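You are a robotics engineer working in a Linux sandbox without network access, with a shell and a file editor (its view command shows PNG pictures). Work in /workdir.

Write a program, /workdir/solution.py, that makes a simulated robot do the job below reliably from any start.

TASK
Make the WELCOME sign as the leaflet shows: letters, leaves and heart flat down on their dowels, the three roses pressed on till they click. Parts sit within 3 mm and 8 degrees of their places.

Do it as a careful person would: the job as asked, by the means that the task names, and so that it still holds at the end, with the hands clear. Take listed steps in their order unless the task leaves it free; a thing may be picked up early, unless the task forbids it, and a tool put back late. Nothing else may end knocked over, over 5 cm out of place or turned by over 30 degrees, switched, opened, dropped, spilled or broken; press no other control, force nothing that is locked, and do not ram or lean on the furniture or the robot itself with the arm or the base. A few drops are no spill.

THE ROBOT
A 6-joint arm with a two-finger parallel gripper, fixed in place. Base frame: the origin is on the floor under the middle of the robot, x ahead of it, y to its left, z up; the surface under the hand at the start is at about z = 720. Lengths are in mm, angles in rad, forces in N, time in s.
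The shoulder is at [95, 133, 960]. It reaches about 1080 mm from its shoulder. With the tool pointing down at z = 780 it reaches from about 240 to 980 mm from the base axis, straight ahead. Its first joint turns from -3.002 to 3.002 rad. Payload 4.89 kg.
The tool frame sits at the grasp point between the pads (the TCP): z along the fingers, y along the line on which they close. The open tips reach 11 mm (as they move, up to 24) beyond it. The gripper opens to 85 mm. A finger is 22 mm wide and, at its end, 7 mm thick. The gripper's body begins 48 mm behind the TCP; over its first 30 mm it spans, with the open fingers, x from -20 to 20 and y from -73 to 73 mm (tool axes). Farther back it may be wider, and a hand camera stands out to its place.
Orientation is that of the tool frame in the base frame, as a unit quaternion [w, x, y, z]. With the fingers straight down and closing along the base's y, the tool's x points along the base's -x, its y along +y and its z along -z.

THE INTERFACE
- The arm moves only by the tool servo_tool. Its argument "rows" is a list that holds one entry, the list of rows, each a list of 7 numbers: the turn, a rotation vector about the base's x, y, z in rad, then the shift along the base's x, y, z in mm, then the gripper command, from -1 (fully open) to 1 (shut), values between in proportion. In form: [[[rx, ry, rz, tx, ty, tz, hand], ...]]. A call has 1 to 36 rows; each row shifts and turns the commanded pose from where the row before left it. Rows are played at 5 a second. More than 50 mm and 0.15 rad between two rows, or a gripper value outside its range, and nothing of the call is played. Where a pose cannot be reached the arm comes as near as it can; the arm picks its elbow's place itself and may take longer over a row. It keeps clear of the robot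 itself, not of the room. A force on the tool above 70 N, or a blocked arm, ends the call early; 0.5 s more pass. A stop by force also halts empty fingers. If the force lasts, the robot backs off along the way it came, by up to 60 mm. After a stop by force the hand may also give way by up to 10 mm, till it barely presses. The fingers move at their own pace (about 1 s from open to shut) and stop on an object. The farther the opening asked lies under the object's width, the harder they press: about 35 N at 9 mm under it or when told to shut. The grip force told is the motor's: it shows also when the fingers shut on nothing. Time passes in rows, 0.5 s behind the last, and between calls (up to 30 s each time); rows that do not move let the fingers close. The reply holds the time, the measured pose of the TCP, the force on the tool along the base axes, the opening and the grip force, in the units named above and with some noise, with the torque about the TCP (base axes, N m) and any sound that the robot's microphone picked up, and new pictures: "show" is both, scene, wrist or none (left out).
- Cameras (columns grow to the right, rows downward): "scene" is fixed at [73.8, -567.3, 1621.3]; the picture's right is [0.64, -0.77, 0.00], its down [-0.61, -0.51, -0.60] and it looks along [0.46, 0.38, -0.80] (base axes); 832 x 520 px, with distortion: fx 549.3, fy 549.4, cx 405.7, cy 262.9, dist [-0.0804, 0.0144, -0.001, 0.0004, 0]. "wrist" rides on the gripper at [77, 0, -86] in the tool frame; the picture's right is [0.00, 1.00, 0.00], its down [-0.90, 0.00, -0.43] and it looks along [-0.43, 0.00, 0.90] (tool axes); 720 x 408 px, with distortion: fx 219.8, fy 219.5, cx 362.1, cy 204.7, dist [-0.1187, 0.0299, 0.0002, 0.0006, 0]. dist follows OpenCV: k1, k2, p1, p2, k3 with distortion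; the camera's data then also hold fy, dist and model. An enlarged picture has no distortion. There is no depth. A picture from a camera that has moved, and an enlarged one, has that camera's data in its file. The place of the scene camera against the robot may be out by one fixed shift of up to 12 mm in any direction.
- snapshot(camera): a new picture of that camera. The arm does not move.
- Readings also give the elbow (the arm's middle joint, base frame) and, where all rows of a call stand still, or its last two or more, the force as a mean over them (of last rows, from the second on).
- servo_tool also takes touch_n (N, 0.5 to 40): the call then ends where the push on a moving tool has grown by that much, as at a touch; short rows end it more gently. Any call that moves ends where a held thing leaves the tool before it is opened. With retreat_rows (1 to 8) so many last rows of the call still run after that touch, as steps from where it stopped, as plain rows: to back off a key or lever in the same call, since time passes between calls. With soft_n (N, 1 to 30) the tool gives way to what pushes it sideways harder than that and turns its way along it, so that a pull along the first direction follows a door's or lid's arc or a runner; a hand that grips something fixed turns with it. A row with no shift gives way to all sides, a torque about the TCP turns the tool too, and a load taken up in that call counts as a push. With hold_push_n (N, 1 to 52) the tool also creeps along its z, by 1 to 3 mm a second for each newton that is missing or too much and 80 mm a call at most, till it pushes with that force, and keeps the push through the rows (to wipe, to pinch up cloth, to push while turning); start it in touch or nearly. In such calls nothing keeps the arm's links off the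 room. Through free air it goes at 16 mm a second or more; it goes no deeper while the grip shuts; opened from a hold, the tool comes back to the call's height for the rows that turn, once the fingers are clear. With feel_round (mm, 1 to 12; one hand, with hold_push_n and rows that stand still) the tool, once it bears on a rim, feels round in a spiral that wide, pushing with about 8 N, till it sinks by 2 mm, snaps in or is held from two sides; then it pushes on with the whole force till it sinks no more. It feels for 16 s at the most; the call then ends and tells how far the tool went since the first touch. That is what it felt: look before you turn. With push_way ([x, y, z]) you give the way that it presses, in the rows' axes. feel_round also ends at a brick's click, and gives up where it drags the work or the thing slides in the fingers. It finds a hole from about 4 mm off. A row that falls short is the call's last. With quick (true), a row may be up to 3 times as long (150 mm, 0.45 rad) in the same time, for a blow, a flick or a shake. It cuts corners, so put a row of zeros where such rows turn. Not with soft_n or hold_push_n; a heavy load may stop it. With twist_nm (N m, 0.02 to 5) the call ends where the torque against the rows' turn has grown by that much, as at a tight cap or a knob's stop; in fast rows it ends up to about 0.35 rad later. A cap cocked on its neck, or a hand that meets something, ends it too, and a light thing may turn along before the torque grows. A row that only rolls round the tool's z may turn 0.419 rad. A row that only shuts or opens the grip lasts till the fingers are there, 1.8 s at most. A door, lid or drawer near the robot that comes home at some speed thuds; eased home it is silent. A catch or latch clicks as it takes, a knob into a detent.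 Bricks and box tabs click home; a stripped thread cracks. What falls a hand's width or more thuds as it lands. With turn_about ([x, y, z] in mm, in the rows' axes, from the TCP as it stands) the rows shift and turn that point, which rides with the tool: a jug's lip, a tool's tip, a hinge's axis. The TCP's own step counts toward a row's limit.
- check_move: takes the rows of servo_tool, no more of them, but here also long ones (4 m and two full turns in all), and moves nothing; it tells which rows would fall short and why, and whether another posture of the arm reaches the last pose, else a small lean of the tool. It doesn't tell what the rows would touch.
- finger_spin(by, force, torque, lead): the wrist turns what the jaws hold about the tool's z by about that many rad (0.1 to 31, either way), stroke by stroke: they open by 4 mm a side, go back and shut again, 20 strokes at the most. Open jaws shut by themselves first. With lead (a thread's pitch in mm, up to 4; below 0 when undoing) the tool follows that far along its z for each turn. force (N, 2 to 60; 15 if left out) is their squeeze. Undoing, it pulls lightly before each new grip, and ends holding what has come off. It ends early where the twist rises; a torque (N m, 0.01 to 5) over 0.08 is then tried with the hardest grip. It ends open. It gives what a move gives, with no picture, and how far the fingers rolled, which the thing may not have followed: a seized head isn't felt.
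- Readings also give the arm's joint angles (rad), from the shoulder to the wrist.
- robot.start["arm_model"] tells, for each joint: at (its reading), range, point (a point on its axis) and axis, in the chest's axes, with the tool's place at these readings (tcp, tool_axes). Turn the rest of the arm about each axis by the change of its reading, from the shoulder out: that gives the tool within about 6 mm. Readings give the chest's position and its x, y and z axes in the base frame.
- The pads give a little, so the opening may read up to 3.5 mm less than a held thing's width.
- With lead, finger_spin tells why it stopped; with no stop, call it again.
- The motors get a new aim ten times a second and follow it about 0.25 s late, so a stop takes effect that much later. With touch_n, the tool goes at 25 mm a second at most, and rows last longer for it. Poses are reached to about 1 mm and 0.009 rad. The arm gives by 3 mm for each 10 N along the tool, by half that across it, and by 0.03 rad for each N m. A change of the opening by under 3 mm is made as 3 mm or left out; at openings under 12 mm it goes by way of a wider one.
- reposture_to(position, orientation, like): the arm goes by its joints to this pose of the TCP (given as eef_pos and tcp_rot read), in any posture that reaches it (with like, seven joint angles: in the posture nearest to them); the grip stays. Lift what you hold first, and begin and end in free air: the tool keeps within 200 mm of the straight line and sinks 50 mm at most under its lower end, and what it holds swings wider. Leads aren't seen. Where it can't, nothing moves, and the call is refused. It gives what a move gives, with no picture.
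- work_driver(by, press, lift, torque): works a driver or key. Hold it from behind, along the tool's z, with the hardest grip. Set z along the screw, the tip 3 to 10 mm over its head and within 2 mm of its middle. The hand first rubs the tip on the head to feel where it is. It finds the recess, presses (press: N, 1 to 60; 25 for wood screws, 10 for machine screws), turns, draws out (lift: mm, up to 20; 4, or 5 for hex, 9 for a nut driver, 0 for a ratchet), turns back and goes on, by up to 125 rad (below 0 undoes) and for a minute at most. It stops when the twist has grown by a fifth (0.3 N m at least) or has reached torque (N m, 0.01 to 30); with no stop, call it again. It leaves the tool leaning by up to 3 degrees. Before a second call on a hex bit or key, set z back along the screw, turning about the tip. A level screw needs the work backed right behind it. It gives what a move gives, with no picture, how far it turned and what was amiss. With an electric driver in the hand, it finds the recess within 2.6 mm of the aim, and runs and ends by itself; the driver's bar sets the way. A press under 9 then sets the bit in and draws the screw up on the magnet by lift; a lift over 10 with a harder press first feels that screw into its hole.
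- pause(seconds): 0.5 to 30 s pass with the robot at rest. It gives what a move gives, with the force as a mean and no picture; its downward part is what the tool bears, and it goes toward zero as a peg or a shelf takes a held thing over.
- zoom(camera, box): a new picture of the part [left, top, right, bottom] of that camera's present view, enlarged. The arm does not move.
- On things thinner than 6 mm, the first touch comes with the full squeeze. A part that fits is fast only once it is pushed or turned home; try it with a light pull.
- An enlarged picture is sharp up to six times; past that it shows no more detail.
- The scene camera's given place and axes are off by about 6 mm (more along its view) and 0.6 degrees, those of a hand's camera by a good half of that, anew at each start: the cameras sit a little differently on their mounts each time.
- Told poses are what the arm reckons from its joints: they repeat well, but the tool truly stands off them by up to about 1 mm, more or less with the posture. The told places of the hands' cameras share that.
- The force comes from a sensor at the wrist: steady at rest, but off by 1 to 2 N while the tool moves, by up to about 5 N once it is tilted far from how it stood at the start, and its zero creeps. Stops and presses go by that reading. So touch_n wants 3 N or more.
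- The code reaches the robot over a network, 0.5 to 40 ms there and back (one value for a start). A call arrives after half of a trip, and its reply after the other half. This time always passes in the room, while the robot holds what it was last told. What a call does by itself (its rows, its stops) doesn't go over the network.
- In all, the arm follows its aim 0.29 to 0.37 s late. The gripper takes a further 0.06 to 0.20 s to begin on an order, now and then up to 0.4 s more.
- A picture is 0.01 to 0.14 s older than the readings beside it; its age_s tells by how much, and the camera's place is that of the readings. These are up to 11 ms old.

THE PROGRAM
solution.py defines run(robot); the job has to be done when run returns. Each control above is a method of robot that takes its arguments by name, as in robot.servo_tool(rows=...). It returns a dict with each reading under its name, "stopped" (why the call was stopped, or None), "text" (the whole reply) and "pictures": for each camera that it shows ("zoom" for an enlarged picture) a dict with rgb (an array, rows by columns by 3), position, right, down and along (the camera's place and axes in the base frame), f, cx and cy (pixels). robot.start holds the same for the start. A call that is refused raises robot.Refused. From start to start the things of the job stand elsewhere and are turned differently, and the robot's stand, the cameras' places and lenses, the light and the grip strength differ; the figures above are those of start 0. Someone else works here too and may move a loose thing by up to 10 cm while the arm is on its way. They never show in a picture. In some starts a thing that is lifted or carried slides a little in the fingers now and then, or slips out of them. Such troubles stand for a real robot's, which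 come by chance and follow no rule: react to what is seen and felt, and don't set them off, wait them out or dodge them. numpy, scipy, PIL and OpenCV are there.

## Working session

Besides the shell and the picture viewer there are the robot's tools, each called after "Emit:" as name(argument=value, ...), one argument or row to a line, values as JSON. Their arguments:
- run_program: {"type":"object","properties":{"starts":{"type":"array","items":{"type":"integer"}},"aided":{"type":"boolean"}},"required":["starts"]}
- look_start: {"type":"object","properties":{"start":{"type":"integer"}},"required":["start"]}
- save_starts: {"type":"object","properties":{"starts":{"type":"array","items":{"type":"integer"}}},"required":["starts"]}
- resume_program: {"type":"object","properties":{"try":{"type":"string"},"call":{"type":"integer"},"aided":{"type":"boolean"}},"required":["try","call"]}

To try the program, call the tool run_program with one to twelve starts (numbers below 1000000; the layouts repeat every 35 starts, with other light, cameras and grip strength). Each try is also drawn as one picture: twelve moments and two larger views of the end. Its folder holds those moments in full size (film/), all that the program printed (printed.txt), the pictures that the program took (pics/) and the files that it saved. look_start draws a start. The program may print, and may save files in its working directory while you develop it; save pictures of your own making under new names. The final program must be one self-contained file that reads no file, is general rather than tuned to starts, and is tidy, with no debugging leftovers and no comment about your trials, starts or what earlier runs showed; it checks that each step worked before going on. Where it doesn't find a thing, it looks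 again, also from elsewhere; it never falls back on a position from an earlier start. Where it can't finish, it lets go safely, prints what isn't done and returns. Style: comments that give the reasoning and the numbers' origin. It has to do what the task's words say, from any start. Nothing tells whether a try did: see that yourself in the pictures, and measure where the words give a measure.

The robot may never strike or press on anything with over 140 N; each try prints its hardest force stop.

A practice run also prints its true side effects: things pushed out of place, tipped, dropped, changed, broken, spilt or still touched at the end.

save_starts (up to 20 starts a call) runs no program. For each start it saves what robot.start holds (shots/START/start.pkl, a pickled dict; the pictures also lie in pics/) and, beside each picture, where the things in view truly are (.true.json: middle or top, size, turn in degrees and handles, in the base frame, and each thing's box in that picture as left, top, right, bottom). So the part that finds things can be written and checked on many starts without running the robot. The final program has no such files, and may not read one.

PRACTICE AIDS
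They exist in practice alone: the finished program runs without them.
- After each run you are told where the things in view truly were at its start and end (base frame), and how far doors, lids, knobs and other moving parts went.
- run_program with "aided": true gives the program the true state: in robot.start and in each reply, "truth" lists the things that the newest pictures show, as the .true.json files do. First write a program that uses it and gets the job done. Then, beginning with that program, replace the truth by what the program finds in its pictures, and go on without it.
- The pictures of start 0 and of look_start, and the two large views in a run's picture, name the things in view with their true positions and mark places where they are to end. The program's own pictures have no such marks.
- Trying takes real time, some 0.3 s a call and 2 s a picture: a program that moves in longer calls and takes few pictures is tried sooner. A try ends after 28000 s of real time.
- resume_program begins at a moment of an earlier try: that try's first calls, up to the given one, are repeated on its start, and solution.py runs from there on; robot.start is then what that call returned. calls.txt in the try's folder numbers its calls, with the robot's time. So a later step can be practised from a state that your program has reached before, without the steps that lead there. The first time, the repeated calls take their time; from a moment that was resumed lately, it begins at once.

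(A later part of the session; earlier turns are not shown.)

View /tmp/a.png

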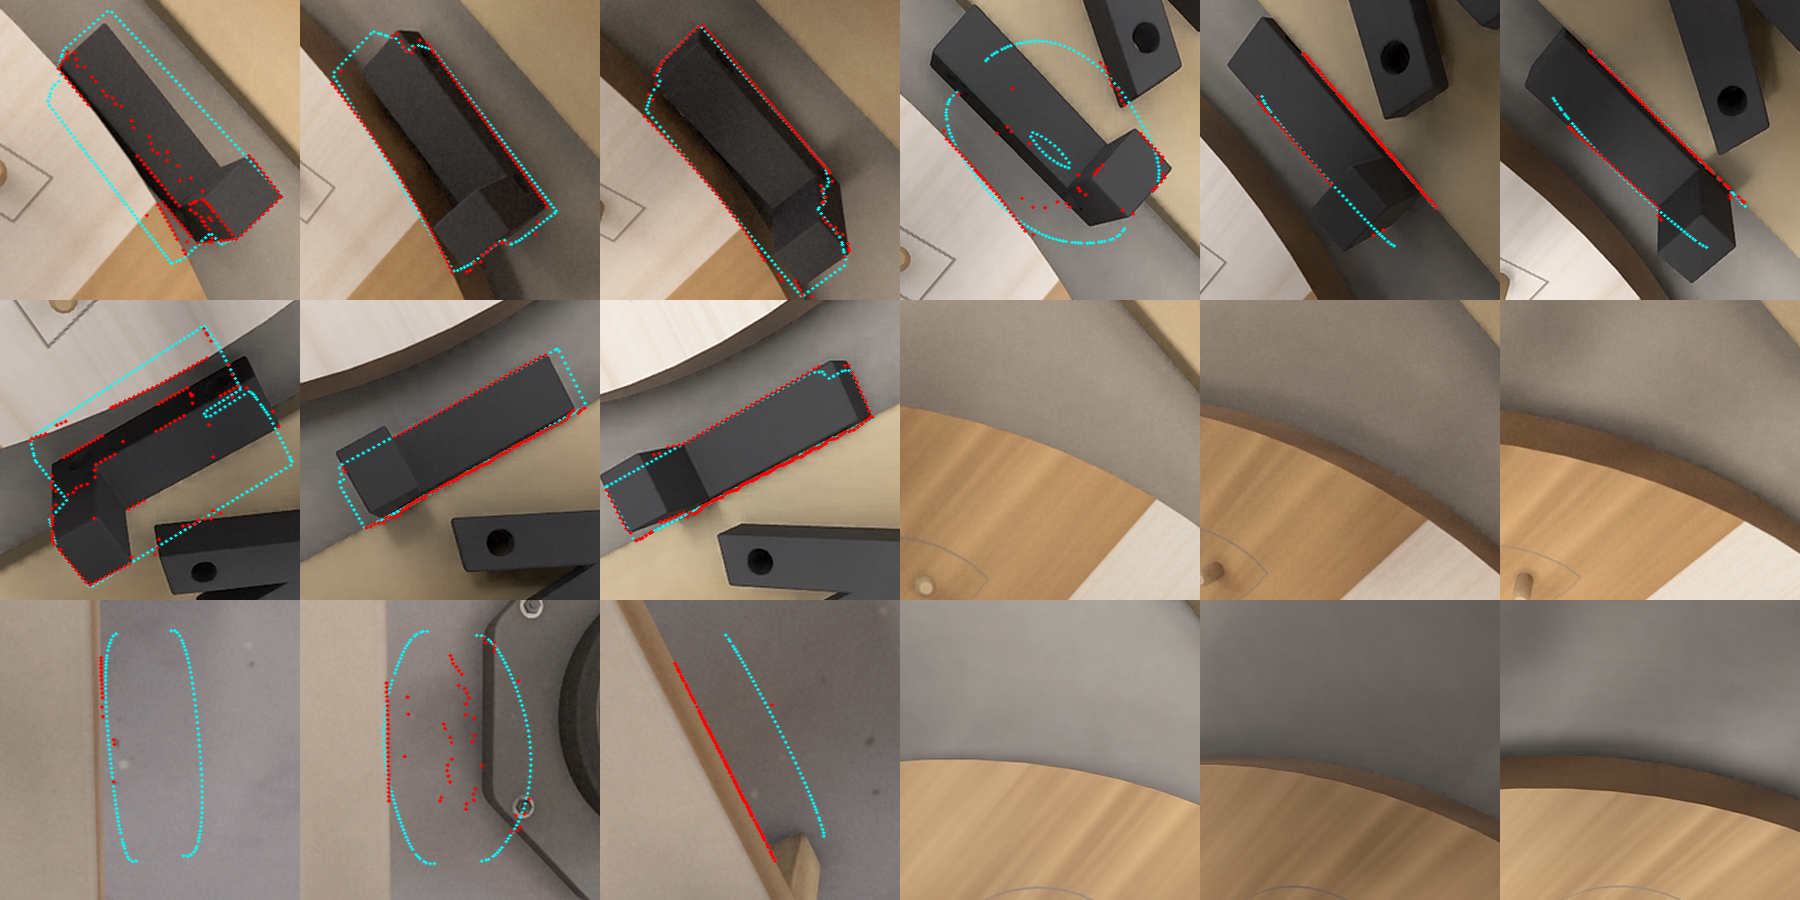

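```bash
cd /workdir/dev; wc -l p*.py x_*.py; cat build.sh; cat p1_model.py p3_board.py
```

```text
   254 p1_model.py
     0 p2_rose.py
   333 p3_board.py
   147 p4_arm.py
   472 p5_scene.py
    81 p6_grip.py
   107 p7_job.py
   459 p8_work.py
     1 x_all.py
     9 x_collect.py
    31 x_drop.py
    44 x_rose.py
     1 x_steps.py
    43 x_tumble.py
  1982 total
#!/bin/bash
# build.sh [extra file with run()]   -> dev build;   build.sh final -> clean build
cd /workdir/dev
P="p1_model.py p2_rose.py p3_board.py p4_arm.py p5_scene.py $(ls p6_*.py 2>/dev/null) p7_job.py $(ls p8_*.py 2>/dev/null)"
if [ "$1" = final ]; then cat $P | grep -v '#DEV' > ../solution.py; else cat $P $1 devwrap.py > ../solution.py; fi
python3 -m py_compile ../solution.py && rm -rf ../__pycache__
"""Make the WELCOME sign: letters, leaves and heart onto their dowels, then the roses.

The hand camera is first calibrated on the board.  Each part is then found by
fitting its measured shape to enlarged pictures, gripped, measured once more in
the fingers, lowered onto its dowels and pressed home, and checked by touch and
by sight.  Lengths are in mm, angles in rad, forces in N; poses are 4 x 4.
"""
import contextlib
import copy
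import functools
import itertools
import re

import cv2
import numpy as np
from scipy import ndimage
from scipy.interpolate import CubicSpline
from scipy.spatial import ConvexHull
from scipy.spatial.transform import Rotation

UP = np.array([0.0, 0.0, 1.0])


# ----------------------------------------------------------------- geometry

def turn(vector):
    return cv2.Rodrigues(np.array(vector, float))[0]


def turn_vector(rotation):
    return Rotation.from_matrix(rotation).as_rotvec()


def pose(position=(0, 0, 0), rotation=None):
    out = np.eye(4)
    out[:3, 3] = position
    if rotation is not None:
        out[:3, :3] = rotation
    return out


def flat_pose(x, y, z, yaw):
    return pose((x, y, z), turn(yaw * UP))


def nudge(six):
    """The pose for three shifts and a rotation vector."""
    return pose(six[:3], turn(six[3:6]))


def inverse(p):
    return pose(-p[:3, :3].T @ p[:3, 3], p[:3, :3].T)


def apply(p, points):
    return np.asarray(points, float) @ p[:3, :3].T + p[:3, 3]


def moved(p, shift):
    return pose(p[:3, 3] + shift, p[:3, :3])


def yaw_of(p):
    return np.arctan2(p[1, 0] - p[0, 1], p[0, 0] + p[1, 1])


def tilt_of(p):
    return np.arccos(np.clip(p[2, 2], -1, 1))


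def apart(a, b):
    """The level distance between two poses."""
    return np.linalg.norm(a[:2, 3] - b[:2, 3])


def unit(v):
    return v / np.maximum(np.linalg.norm(v, axis=-1, keepdims=True), 1e-9)


def at_height(xy, z):
    xy = np.asarray(xy, float)
    return np.concatenate([xy, np.full(xy.shape[:-1] + (1,), float(z))], -1)


def circle(radius, count):
    angle = np.arange(count) * 2 * np.pi / count
    return radius * np.c_[np.cos(angle), np.sin(angle)]


def grid(*axes):
    return np.stack(np.meshgrid(*axes, indexing='ij'), -1).reshape(-1, len(axes))


def along(line, spacing, closed=True):
    """Evenly spread points on a polyline, and its direction at each."""
    line = np.asarray(line, float)
    if closed:
        line = np.vstack([line, line[:1]])
    steps = np.diff(line, axis=0)
    lengths = np.linalg.norm(steps, axis=1)
    ends = np.cumsum(lengths)
    count = max(1, int(ends[-1] / spacing))
    s = (np.arange(count) + 0.5) * ends[-1] / count
    k = np.searchsorted(ends, s)
    return line[k + 1] - steps[k] * ((ends[k] - s) / lengths[k])[:, None], unit(steps[k])


def spline(points, count):
    points = np.array(points, float)
    s = np.r_[0, np.cumsum(np.linalg.norm(np.diff(points, axis=0), axis=1))]
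    return CubicSpline(s, points)(np.linspace(0, s[-1], count))


def mirrored(half, axis):
    """A closed outline from one half and its image in coordinate `axis`."""
    half = np.array(half, float)
    other = half[abs(half[:, axis]) > 1e-6][::-1].copy()
    other[:, axis] *= -1
    return np.vstack([half, other])


def oval(radii):
    """An outline with two mirror lines, from its radii at 0, 15, ... 90 degrees."""
    quarter = CubicSpline(np.radians(np.arange(0, 91, 15)), radii, bc_type='clamped')
    ring = circle(1, 48)
    return ring * quarter(np.arctan2(abs(ring[:, 1]), abs(ring[:, 0])))[:, None]


# ------------------------------------------------------------------ the kit
# All sizes are measured in calibrated close pictures of the parts and of the
# outlines etched on the board.  A part's frame lies in the middle of its
# underside, x to the reader's right, y towards the top of the sign, z up.

BEVEL = (0.6, 0.3)          # the walls begin and end this far from the two faces


class Shape:
    """A kind of part: faces to draw it with, and edges to find in a picture."""

    def __init__(self, name, colour, height, waist, grips, turns):
        self.name, self.colour, self.height = name, colour, height
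        self.waist = waist      # the height at which the pads bear on it
        self.grips = grips      # (x, y, direction of closing, width), the best first
        self.turns = turns      # the turns about z that leave it the same

    def build(self, faces, lines, outlines):
        self.faces, self.outlines = faces, outlines
        self.corners = np.vstack([ring for face in faces for ring in face])
        self.points, self.ways = map(np.vstack, zip(*(along(line, 1.2, False) for line in lines)))
        self.radius = np.linalg.norm(self.corners[:, :2], axis=1).max()


def walls(outline, foot, top):
    """Faces and edges of an outline drawn up between two heights."""
    low, high = at_height(outline, foot), at_height(outline, top)
    pairs = zip(range(len(low)), np.roll(range(len(low)), -1))
    faces = [[np.array([low[i], low[j], high[j], high[i]])] for i, j in pairs]
    lines = [np.vstack([ring, ring[:1]]) for ring in (low, high)]
    before = unit(outline - np.roll(outline, 1, 0))
    sharp = (before * np.roll(before, -1, 0)).sum(1) < 0.8
    lines += [np.array([a, b]) for a, b in zip(low[sharp], high[sharp])]
    return faces, lines


class Flat(Shape):
    """A wooden part with two holes."""

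    def __init__(self, name, colour, height, outlines, holes, grips, turns=(0,)):
        super().__init__(name, colour, height, height / 2, grips, turns)
        outlines = [np.array(outline, float) for outline in outlines]
        faces = [[at_height(outline, z) for outline in outlines] for z in (BEVEL[0], height - BEVEL[1])]
        lines = []
        for outline in outlines:
            more_faces, more_lines = walls(outline, BEVEL[0], height - BEVEL[1])
            faces += more_faces
            lines += more_lines
        self.holes = np.array(holes, float)
        self.build(faces, lines, outlines)


class Rose(Shape):
    """A round base with one socket, under seven like petals and a domed middle."""

    def __init__(self, name, colour, height, base, span, rim, dome):
        radius, low, rise = base
        grips = [(0, 0, a, 2 * rim[0][0] - 1) for a in np.arange(6) * np.pi / 6]
        super().__init__(name, colour, height, rim[0][1], grips, np.arange(7) * 2 * np.pi / 7)
        foot = circle(radius, 36)
        faces, lines = walls(foot, low, rise)
        faces += [[at_height(foot, z)] for z in (low, rise)]
        lines += [np.array([[*point, low], [*point, rise]]) for point in foot]      # its flanks, seen from the side
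        r, z = CubicSpline(np.linspace(0, 1, len(rim)), rim)(np.linspace(0, 1, 7)).T
        for start in self.turns:
            angle = start + span * np.linspace(0, 1, 7)
            way = np.c_[np.cos(angle), np.sin(angle)]
            edge, root = np.c_[way * r[:, None], z], at_height(way * (radius - 2), rise)
            faces += [[np.array([edge[i], edge[i + 1], root[i + 1], root[i]])] for i in range(6)]
            faces.append([np.vstack([edge, [0, 0, z.mean()]])])
            lines += [edge, np.array([edge[0], root[0]])]
        for r, z in dome:
            ring = at_height(circle(r, 18), z)
            faces += [[ring]] + [[np.array([a, b, b - 8 * UP, a - 8 * UP])] for a, b in zip(ring, np.roll(ring, -1, 0))]
        self.holes = np.zeros((1, 2))
        self.build(faces, lines, [foot])


def slanting(x, y, degrees, width):
    """A grip from corner to corner, and its mirror image."""
    return [(side * x, y, side * np.radians(degrees), width) for side in (1, -1)]


ACROSS, UPRIGHT = 0.0, np.pi / 2
# Letters stand 5 mm apart on the sign, so there they are held top to bottom.
# The other grips serve to bring an awkwardly lying part to a better spot.
W = Flat('letter W', 'black', 14, [mirrored(
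    [(0, -8.2), (5.6, -25.8), (18.25, -25.8), (28.6, 25.8), (16.3, 25.8), (10.7, -1.9), (3.3, 21.3)], 0)],
    [(-20.7, 16.9), (20.7, 16.9)],
    [(0, -2.3, UPRIGHT, 47.2), (0, 8, ACROSS, 54.7)] + slanting(5.2, 0, 48, 69.7))
E = Flat('letter E', 'black', 14, [mirrored(
    [(13.6, 4.9), (-5.4, 4.9), (-5.4, 14.55), (17.7, 14.55), (17.7, 25.9), (-17.7, 25.9)], 1)],
    [(-11.4, -18), (-11.4, 18)],
    [(x, 0, UPRIGHT, 51.8) for x in (-3, -8, 4)] + [(0, y, ACROSS, 35.4) for y in (-10, 10)] + slanting(0, 0, 56, 62.7))
L = Flat('letter L', 'black', 14,
         [[(-16.7, 25.9), (-16.7, -25.9), (16.7, -25.9), (16.7, -14.5), (-4.6, -14.5), (-4.6, 25.9)]],
         [(-10.6, -18), (-10.6, 18)],
         [(-5.5, 0, UPRIGHT, 51.8), (-10.65, 5, ACROSS, 12.1), (0, -18, ACROSS, 33.4), (0, 0, -1.0, 61.6)])
C = Flat('letter C', 'black', 14, [mirrored(np.vstack([
    spline([(-8.75, 0), (-8.35, 4.8), (-7.75, 7.75), (-6.3, 11), (-3.6, 13.4), (0, 14.1), (3.6, 13.5),
            (6.5, 11.2), (8.15, 8.1)], 11),
    spline([(20.85, 8.15), (20, 11.6), (17.6, 17.6), (13, 22.4), (6.8, 25.3), (0, 25.85), (-6.7, 25.2),
            (-12.9, 22.3), (-17.3, 17.3), (-19.8, 11.4), (-20.6, 5.5), (-20.85, 0)], 22)]), 1)],
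    [(0.1, -20), (0.1, 20)],
    [(0, 0, UPRIGHT, 51.7), (0, 0, ACROSS, 41.7)] + slanting(0, 0, 50, 50.9))
O = Flat('letter O', 'black', 14,
         [oval([23.05, 23.5, 24.8, 25.95, 26.45, 26.25, 25.8]), oval([10.8, 11.1, 11.9, 12.95, 13.8, 14.2, 14.1])],
         [(0, -20), (0, 20)],
         [(0, 0, UPRIGHT, 51.6), (0, 0, ACROSS, 46.1)] + slanting(0, 0, 45, 52.1), (0, np.pi))
M = Flat('letter M', 'black', 14, [mirrored(
    [(1.9, -15.1), (12.85, 3.7), (12.85, -25.9), (25.1, -25.9), (25.1, 25.9), (13.5, 25.9), (0, 2.5)], 0)],
    [(-19.05, -16), (19.05, -16)],
    [(x, 0, UPRIGHT, 51.8) for x in (16, -16)] + [(0, y, ACROSS, 50.2) for y in (0, -12, 12)] + slanting(0, 0, 46, 72.1))
LEAF = Flat('leaf', 'green', 12, [mirrored(    # two arcs of radius 33.3
    [(x, np.sqrt(33.29 ** 2 - x * x) - 20.79 if abs(x) < 26 else 0) for x in np.linspace(26, -26, 21)], 1)],
    [(-10, 0), (10, 0)],
    [(x, 0, UPRIGHT, 25) for x in (0, -4, 4, -8, 8)] + [(0, 0, ACROSS, 52)], (0, np.pi))
HEART = Flat('heart', 'red', 12, [mirrored(spline(
    [(0, -20.3), (3.2, -15.8), (6.7, -12.3), (10.5, -9), (14.1, -5.6), (17.7, -2.1), (20.9, 1.7), (22.7, 6.3),
     (22.8, 11.2), (20.6, 15.7), (16.8, 18.8), (12, 20), (7.1, 19.2), (3, 16.4), (0, 11.7)], 24), 0)],
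    [(-10, 6.4), (10, 6.4)],
    [(0, 0, UPRIGHT, 40), (0, 8.3, ACROSS, 46.2)] + slanting(5.3, 3, 45, 39.7))
LARGE_ROSE = Rose('large rose', 'red', 27, (20.26, 1.6, 12), 1.21,
                  [(24.62, 15.29), (23.49, 18.39), (22.42, 18.04), (21.56, 17.43)], [(17.6, 23.05), (11.1, 25.3)])
SMALL_ROSE = Rose('small rose', 'pink', 23, (16.14, 1.8, 12), 1.21,
                  [(19.49, 14.4), (18.6, 17.12), (17.76, 16.8), (17.23, 16.24)], [(14.8, 20.2), (8.0, 23.1)])

# The leaflet's steps in their order: shape, and x, y and turn (degrees) on the board.
PLACES = [(shape, flat_pose(x, y, 0, np.radians(angle))) for shape, x, y, angle in [
    (W, -138.2, 0, 0), (E, -86, 0, 0), (L, -45.9, 0, 0), (C, -2.7, 0, 0),
    (O, 46.95, 0, 0), (M, 101, 0, 0), (E, 149.3, 0, 0),
    (LEAF, -112, 88, 24.4), (LEAF, 112, 88, -24.4), (LEAF, -115, -83, -42.3), (LEAF, 115, -83, 42.3),
    (LEAF, -60, -112, -12.2), (LEAF, 60, -112, 12.2),
    (HEART, 0, -112.5, 0),
    (LARGE_ROSE, 0, 118, 17), (SMALL_ROSE, -58, 106, 17), (SMALL_ROSE, 58, 106, 17)]]
FAMILIES = [[W, E, L, C, O, M], [LEAF], [HEART, LARGE_ROSE, SMALL_ROSE]]    # alike in colour
ONE_SIDED = [L, LARGE_ROSE, SMALL_ROSE]     # the others have a mirror line and holes right through

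BOARD_RADIUS, BOARD_THICKNESS, BAND = 184.9, 21.0, 46.3     # BAND: half the white stripe
DOWEL_HEIGHT, DOWEL_RADIUS, HOLE_RADIUS = 9.0, 2.5, 2.86
MAT_HALF, MAT_THICKNESS = np.array([140.0, 110.0]), 9.0     # the two trays that the parts lie about
LEAFLET = (158.0, 210.0, 262.0)     # its top corners, from the middle of its foot


# ----------------------------------------------------------------- pictures

class View:
    """An enlarged (so undistorted) picture, and where the camera and the tool stood."""

    def __init__(self, picture, camera, tool, opening):
        self.rgb = cv2.GaussianBlur(picture['rgb'].astype(np.float32), (0, 0), 0.7)
        self.f, self.centre = picture['f'], np.array([picture['cx'], picture['cy']])
        self.size = np.array(self.rgb.shape[1::-1])
        self.camera, self.tool, self.opening = camera, tool, opening
        self.hidden = np.zeros(self.rgb.shape[:2], np.uint8)
        for piece in hand_pieces(opening):
            corners = self.project(apply(tool, piece)).clip(-3e4, 3e4)
            cv2.fillConvexPoly(self.hidden, cv2.convexHull(np.int32(corners)), 1)

    def project(self, points):
        local = (points - self.camera[:3, 3]) @ self.camera[:3, :3]
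        return local[..., :2] / np.maximum(local[..., 2:], 1.0) * self.f + self.centre

    def on_level(self, pixels, z):
        """Where the rays through these pixels meet a level plane."""
        rays = at_height((np.asarray(pixels) - self.centre) / self.f, 1) @ self.camera[:3, :3].T
        return self.camera[:3, 3] + rays * (z - self.camera[2, 3]) / rays[..., 2:]

    def pixels_per_mm(self, point):
        return self.f / max(1.0, (point - self.camera[:3, 3]) @ self.camera[:3, 2])

    def colours(self, pixels):
        return sample(self.rgb, pixels)

    def hide(self, shape, placed):
        """Leaves a part out of what is measured in this picture."""
        self.hidden = self.hidden | cv2.dilate(draw(shape, placed, self.project, self.size), np.ones((5, 5), np.uint8))

    def shows(self, pixels):
        inside = ((pixels > 2) & (pixels < self.size - 3)).all(-1)
        return inside & (sample(self.hidden, pixels, cv2.INTER_NEAREST) == 0)


def sample(image, pixels, how=cv2.INTER_LINEAR):
    pixels = np.asarray(pixels, np.float32)
    if not pixels.size:
        return np.zeros(pixels.shape[:-1] + image.shape[2:], image.dtype)
    table = pixels.reshape(len(pixels), -1, 2)
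    return cv2.remap(image, table, None, how).reshape(pixels.shape[:-1] + image.shape[2:])


def tip_reach(opening):
    """How far the fingertips stand beyond the TCP; measured by touching the table."""
    return np.interp(opening, [0, 10.5, 25.2, 42.4, 53.1, 68.5, 85.3], [24.1, 24.4, 24, 22.4, 20.3, 16.7, 10.8])


def hand_pieces(opening):
    """Convex pieces, in the tool frame, that cover the hand as its own camera sees it."""
    half, tip = opening / 2, tip_reach(opening)
    pieces = [grid([-21, 21], [-75, 75], [-50, -80])]
    for side in (-1, 1):
        pad = grid([-12, 12], [half - 1, half + 9], [tip + 1, tip - 40])
        knuckle = grid([-15, 15], [half + 1, half + 23], [tip - 27, tip - 50])
        links = np.vstack([grid([-21, 21], [half + 1, half + 28], [tip - 37]), grid([-21, 21], [5, 75], [-62])])
        pieces += [piece * [1, side, 1] for piece in (pad, knuckle, links)]
    return pieces


def warmth(rgb):
    """High on wood, low on the table and on white paint; shadows leave it alone."""
    return np.log((rgb[..., 0] + 8) / (rgb[..., 2] + 8))


def blush(rgb):
    """Above zero on red and pink, near zero on the table, below on wood and on green."""
    return np.log((rgb[..., 0] + 8) * (rgb[..., 2] + 8) / (rgb[..., 1] + 8) ** 2)


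# Weights of red, green and blue whose sum falls from a part of that colour to table and wood alike.
# Being linear, they put a blurred edge where it truly is.
OPPONENT = {'black': (-0.4, -0.35, -0.25), 'green': (-2.4, 2.8, -0.6), 'red': (0.8, -1.8, 0.7), 'pink': (1.3, -2.8, 1.3)}


class Edges:
    """Points of a model, each with the line in one picture that it should lie on."""

    def __init__(self, view, points, pixels, normals, offset, good, weight=1.0):
        self.view, self.weight, self.sought = view, weight, len(points)
        self.points, self.normals = points[good], normals[good]
        self.pixels = pixels[good] + offset[good, None] * self.normals

    def misses(self, placed):
        return ((self.view.project(apply(placed, self.points)) - self.pixels) * self.normals).sum(1)


def across(view, points, ways):
    """The pixels of these points, and unit normals of the edges that run along `ways`."""
    pixels = view.project(points)
    tangent = unit(view.project(points + 0.1 * ways) - pixels)
    return pixels, np.c_[tangent[:, 1], -tangent[:, 0]]


def scan(view, pixels, normals, reach, respond, least):
    """Searches along each normal for the peak of a response; gives the offsets and which count."""
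    if not len(pixels):
        return np.zeros(0), np.zeros(0, bool)
    steps = np.arange(-np.ceil(reach) - 5, np.ceil(reach) + 5.1, 0.5)
    track = pixels[:, None] + normals[:, None] * steps[:, None]
    response = respond(view.colours(track))
    # A peak near the expected place wins over a somewhat stronger one far from it.
    allowed = (abs(steps) <= reach) & ndimage.minimum_filter1d(view.shows(track), 13, axis=1)
    peak = (response * allowed * (1 - 0.5 * (steps / reach) ** 2)).argmax(1).clip(3, len(steps) - 4)
    rows = np.arange(len(peak))
    for _ in range(2):
        peak = peak + np.argmax([response[rows, peak + k] for k in (-1, 0, 1)], 0) - 1
    a, b, c = (response[rows, peak + k] for k in (-1, 0, 1))
    offset = steps[peak] + 0.25 * (a - c) / np.minimum(a + c - 2 * b, -1e-9)
    return offset, allowed[rows, peak] & (b > least) & (b >= a) & (b >= c)


def fall(values):
    """The size of a step down along each row of half-pixel samples."""
    return -8 * ndimage.gaussian_filter1d(values, 2.2, axis=1, order=1)


def solve(start, misses, spread, rounds=6):
    """Robust least squares (Cauchy weights, 0.6 px) with a Gaussian prior about zero."""
    x, spread = np.array(start, float), np.array(spread, float)
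    for k in range(rounds):
        r, weight = misses(x)
        slope = np.stack([(misses(x + d)[0] - r) / 1e-4 for d in np.eye(len(x)) * 1e-4], 1)
        scale = max(0.6, 1.5 * np.median(abs(r)))
        w = weight / (1 + (r / scale) ** 2) / scale ** 2
        x -= np.linalg.solve(slope.T @ (slope * w[:, None]) + np.diag(spread ** -2.0),
                             slope.T @ (w * r) + x / spread ** 2)
    return x


def gather(edge_sets, placed):
    """All misses for one pose of the model, with their weights."""
    return (np.concatenate([e.misses(placed) for e in edge_sets]),
            np.concatenate([np.full(len(e.points), e.weight) for e in edge_sets]))


# ------------------------------------------------- fitting a part to pictures

def draw(shape, placed, project, size):
    """The part's silhouette as a mask, under a projection to pixels."""
    mask = np.zeros(size[::-1], np.uint8)
    pixels = np.int32(np.round(project(apply(placed, shape.corners)).clip(-4000, 4000) * 16))
    first = 0
    for face in shape.faces:
        rings = []
        for ring in face:
            rings.append(pixels[first:first + len(ring)])
            first += len(ring)
        cv2.fillPoly(mask, rings, 1, shift=4)
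    return mask


def visible_edges(view, shape, placed):
    """The model's edge points with their pixels and normals; which are on the silhouette, which well inside."""
    pixels, normals = across(view, apply(placed, shape.points), shape.ways @ placed[:3, :3].T)
    corner = pixels.min(0) - 12
    fine = min(2.0, 900 / np.ptp(pixels, axis=0).max())
    size = np.int32((pixels.max(0) + 12 - corner) * fine)
    mask = draw(shape, placed, lambda p: (view.project(p) - corner) * fine, size)
    steps = np.array([-6, -4 / fine, -1.8 / fine, 1.8 / fine, 4 / fine, 6])[:, None]
    filled = sample(mask, (pixels[:, None] + normals[:, None] * steps - corner) * fine, cv2.INTER_NEAREST)
    side = filled @ np.array([0, 1, 1, -1, -1, 0])
    # An upright edge seen end on crowds its points together; these are thinned out.
    spacing = np.linalg.norm(view.project(apply(placed, shape.points + shape.ways)) - pixels, axis=1)
    counts = np.diff(np.floor(np.cumsum((1.3 * spacing / view.pixels_per_mm(placed[:3, 3])).clip(0, 1))), prepend=0) > 0
    counts &= view.shows(pixels + 4 * normals) & view.shows(pixels - 4 * normals)
    return pixels, normals * np.where(side < 0, -1, 1)[:, None], counts & (abs(side) == 2), counts & filled.all(1)


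def relative(response, rgb):
    return response / (rgb.mean((1, 2))[:, None] + 15)


def any_step(rgb):
    return relative(np.linalg.norm(fall(rgb), axis=2), rgb)


def outline_step(colour, rgb):
    """Answers to a step from this colour to any other.  The broad slope is taken off, and with it a shadow's soft edge."""
    crisp = fall(rgb) + 8 * ndimage.gaussian_filter1d(rgb, 7, axis=1, order=1, mode='nearest')
    return relative(0.6 * (crisp @ OPPONENT[colour]).clip(0) + 0.3 * np.linalg.norm(crisp, axis=2), rgb)


def part_edges(view, shape, placed, reach_mm):
    """Finds the silhouette and, once the pose is close, the holes and other edges of a flat face in view."""
    reach = max(2.0, reach_mm * view.pixels_per_mm(placed[:3, 3]))
    pixels, normals, outer, inner = visible_edges(view, shape, placed)
    at, out = pixels[outer], normals[outer]
    offset, good = scan(view, at, out, reach, functools.partial(outline_step, shape.colour), 0.06)
    finer, strong = scan(view, at + offset[:, None] * out, out, 2.0, any_step, 0.3)
    found = [Edges(view, shape.points[outer], at, out, offset + finer * strong, good)]
    facing = unit(view.camera[:3, 3] - placed[:3, 3]) @ placed[:3, 2]
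    if reach_mm < 2 and (facing < -0.3 or facing > 0.3 and isinstance(shape, Flat)):
        face = (np.max if facing > 0 else np.min)(shape.points[:, 2])
        ring = at_height(circle(1, 14), 0)
        rims = np.vstack([at_height(hole, face) + HOLE_RADIUS * ring for hole in shape.holes])
        ways = np.tile(np.cross(ring, UP), (len(shape.holes), 1))
        at, out = across(view, apply(placed, rims), ways @ placed[:3, :3].T)
        seen = view.shows(at)
        found.append(Edges(view, rims[seen], at[seen], out[seen], *scan(view, at[seen], out[seen], reach, any_step, 0.09), 0.7))
        inner &= np.isclose(shape.points[:, 2], face)
        at, out = pixels[inner], normals[inner]
        found.append(Edges(view, shape.points[inner], at, out, *scan(view, at, out, reach, any_step, 0.07), 0.3))
    return found


def fit_part(views, shape, guess, spread, reaches=(4, 2.5, 1.4, 0.8, 0.5)):
    """Refines a pose; also gives the share of the model's edges that then lie within 0.35 mm of a real one.

    `spread` says how far the guess may be out: three shifts and three turns in the base's axes.
    """
    def placed(x):
        return pose(middle) @ nudge(x) @ moved(guess, -middle)

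    middle = apply(guess, UP * shape.height / 2)
    x = np.zeros(6)
    for reach in reaches:
        edge_sets = [edges for view in views for edges in part_edges(view, shape, placed(x), reach)]
        if sum(len(edges.points) for edges in edge_sets) < 25:
            return guess, 0.0
        x = solve(x, lambda x: gather(edge_sets, placed(x)), spread, 4)
    hits = [(abs(edges.misses(placed(x))) < max(1.0, 0.35 * edges.view.pixels_per_mm(guess[:3, 3]))).sum()
            for edges in edge_sets]
    return placed(x), sum(hits) / sum(edges.sought for edges in edge_sets)


# ------------------------------------------------ fitting the board to pictures

def etched_lines():
    """Points on the etched outlines: places, directions, and the step that each belongs to."""
    rows = [(apply(place, at_height(points, 0)), at_height(ways, 0) @ place[:3, :3].T, np.full(len(points), k))
            for k, (shape, place) in enumerate(PLACES) if isinstance(shape, Flat)
            for points, ways in (along(outline, 2.0) for outline in shape.outlines)]
    return [np.concatenate(column) for column in zip(*rows)]


def wooden_edges():
    """Points on the rim, and on the white stripe's sides, with bare wood to the left of their way."""
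    rim, ways = (at_height(column, 0) for column in along(circle(BOARD_RADIUS, 360), 6))
    bare = abs(rim[:, 1]) > BAND + 6
    stripe = grid(np.arange(-165, 166, 5.0), [BAND, -BAND], [0])
    return (rim[bare], ways[bare]), (stripe, np.cross(np.sign(stripe) * [0, 1, 0], UP))


ETCHED, (RIM, STRIPE) = etched_lines(), wooden_edges()
MAT = np.array([(-1, -1), (1, -1), (1, 1), (-1, 1)]) * MAT_HALF


def wood_edges(view, placed, reach_mm, points, ways, outer):
    """Finds where a level wooden face ends."""
    reach = max(2.0, reach_mm * view.pixels_per_mm(placed[:3, 3]))
    where, ways = apply(placed, points), ways @ placed[:3, :3].T
    pixels, normals = across(view, where, -ways)
    # Where an outer edge faces the camera, the side shows below it in the same wood.
    keep = view.shows(pixels) & ~(outer & ((np.cross(ways, UP) * (view.camera[:3, 3] - where)).sum(1) > 0))
    points, pixels, normals = points[keep], pixels[keep], normals[keep]
    found = scan(view, pixels, normals, reach, lambda rgb: relative(fall(rgb[..., 0] - rgb[..., 2]), rgb), 0.06)
    return Edges(view, points, pixels, normals, *found, 0.2)


def mat_edges(view, mat, reach_mm):
    points, ways = along(MAT, 6)
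    return [wood_edges(view, mat, reach_mm, at_height(points, 0), at_height(ways, 0), True)]


def board_edges(view, board, reach_mm, covered=()):
    """Finds the stripe and the rim and, once the pose is close, the etched lines."""
    found = [wood_edges(view, board, reach_mm, *RIM, True), wood_edges(view, board, reach_mm, *STRIPE, False)]
    if reach_mm < 2.5:
        reach = max(2.0, reach_mm * view.pixels_per_mm(board[:3, 3]))
        points, ways, step = ETCHED
        pixels, normals = across(view, apply(board, points), ways @ board[:3, :3].T)
        keep = view.shows(pixels) & ~np.isin(step, covered)
        points, pixels, normals = points[keep], pixels[keep], normals[keep]
        offset, good = scan(view, pixels, normals, reach, lambda rgb: 12 * ndimage.gaussian_filter1d(
            np.log(rgb[..., 0] + 0.3 * rgb[..., 1] + 10), 2.2, axis=1, order=2), 0.025)
        found.append(Edges(view, points, pixels, normals, offset, good))
    return found


def fit_face(views, find_edges, guess, spread, reaches):
    """Refines the pose of the board or a mat; also gives, for each set of edges, the share that agrees."""
    x = np.zeros(6)
    for reach in reaches:
        edge_sets = [edges for view in views for edges in find_edges(view, guess @ nudge(x), reach)]
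        if sum(len(edges.points) for edges in edge_sets) < 20:
            return guess, [0.0] * len(edge_sets)
        x = solve(x, lambda x: gather(edge_sets, guess @ nudge(x)), spread, 4)
    placed = guess @ nudge(x)
    return placed, [(abs(edges.misses(placed)) < 1.2).sum() / (edges.sought + 3) for edges in edge_sets]


def fit_mount(views, board, mount):
    """Finds the camera's true place on the hand together with the board's pose.

    The task gives the camera's told place as good to 3 or 4 mm (more along its view) and 0.006 rad.
    Also gives the share of the edges that then agree.
    """
    def misses(x):
        for view in views:
            view.camera = view.tool @ mount @ nudge(x[6:])
        return gather(edge_sets, board @ nudge(x[:6]))

    x, edge_sets = np.zeros(12), []
    for reach in (12, 6, 3, 2, 1.2, 0.8):
        edge_sets = [edges for view in views for edges in board_edges(view, board @ nudge(x[:6]), reach)]
        if sum(len(edges.points) for edges in edge_sets) < 20:
            return board, mount, 0.0
        x = solve(x, misses, [20, 20, 20, 0.01, 0.01, 0.1, 4, 4, 8, 0.01, 0.01, 0.01], 4)
    share = (abs(misses(x)[0]) < 0.8).sum() / sum(edges.sought for edges in edge_sets)
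    return board @ nudge(x[:6]), mount @ nudge(x[6:]), share
```

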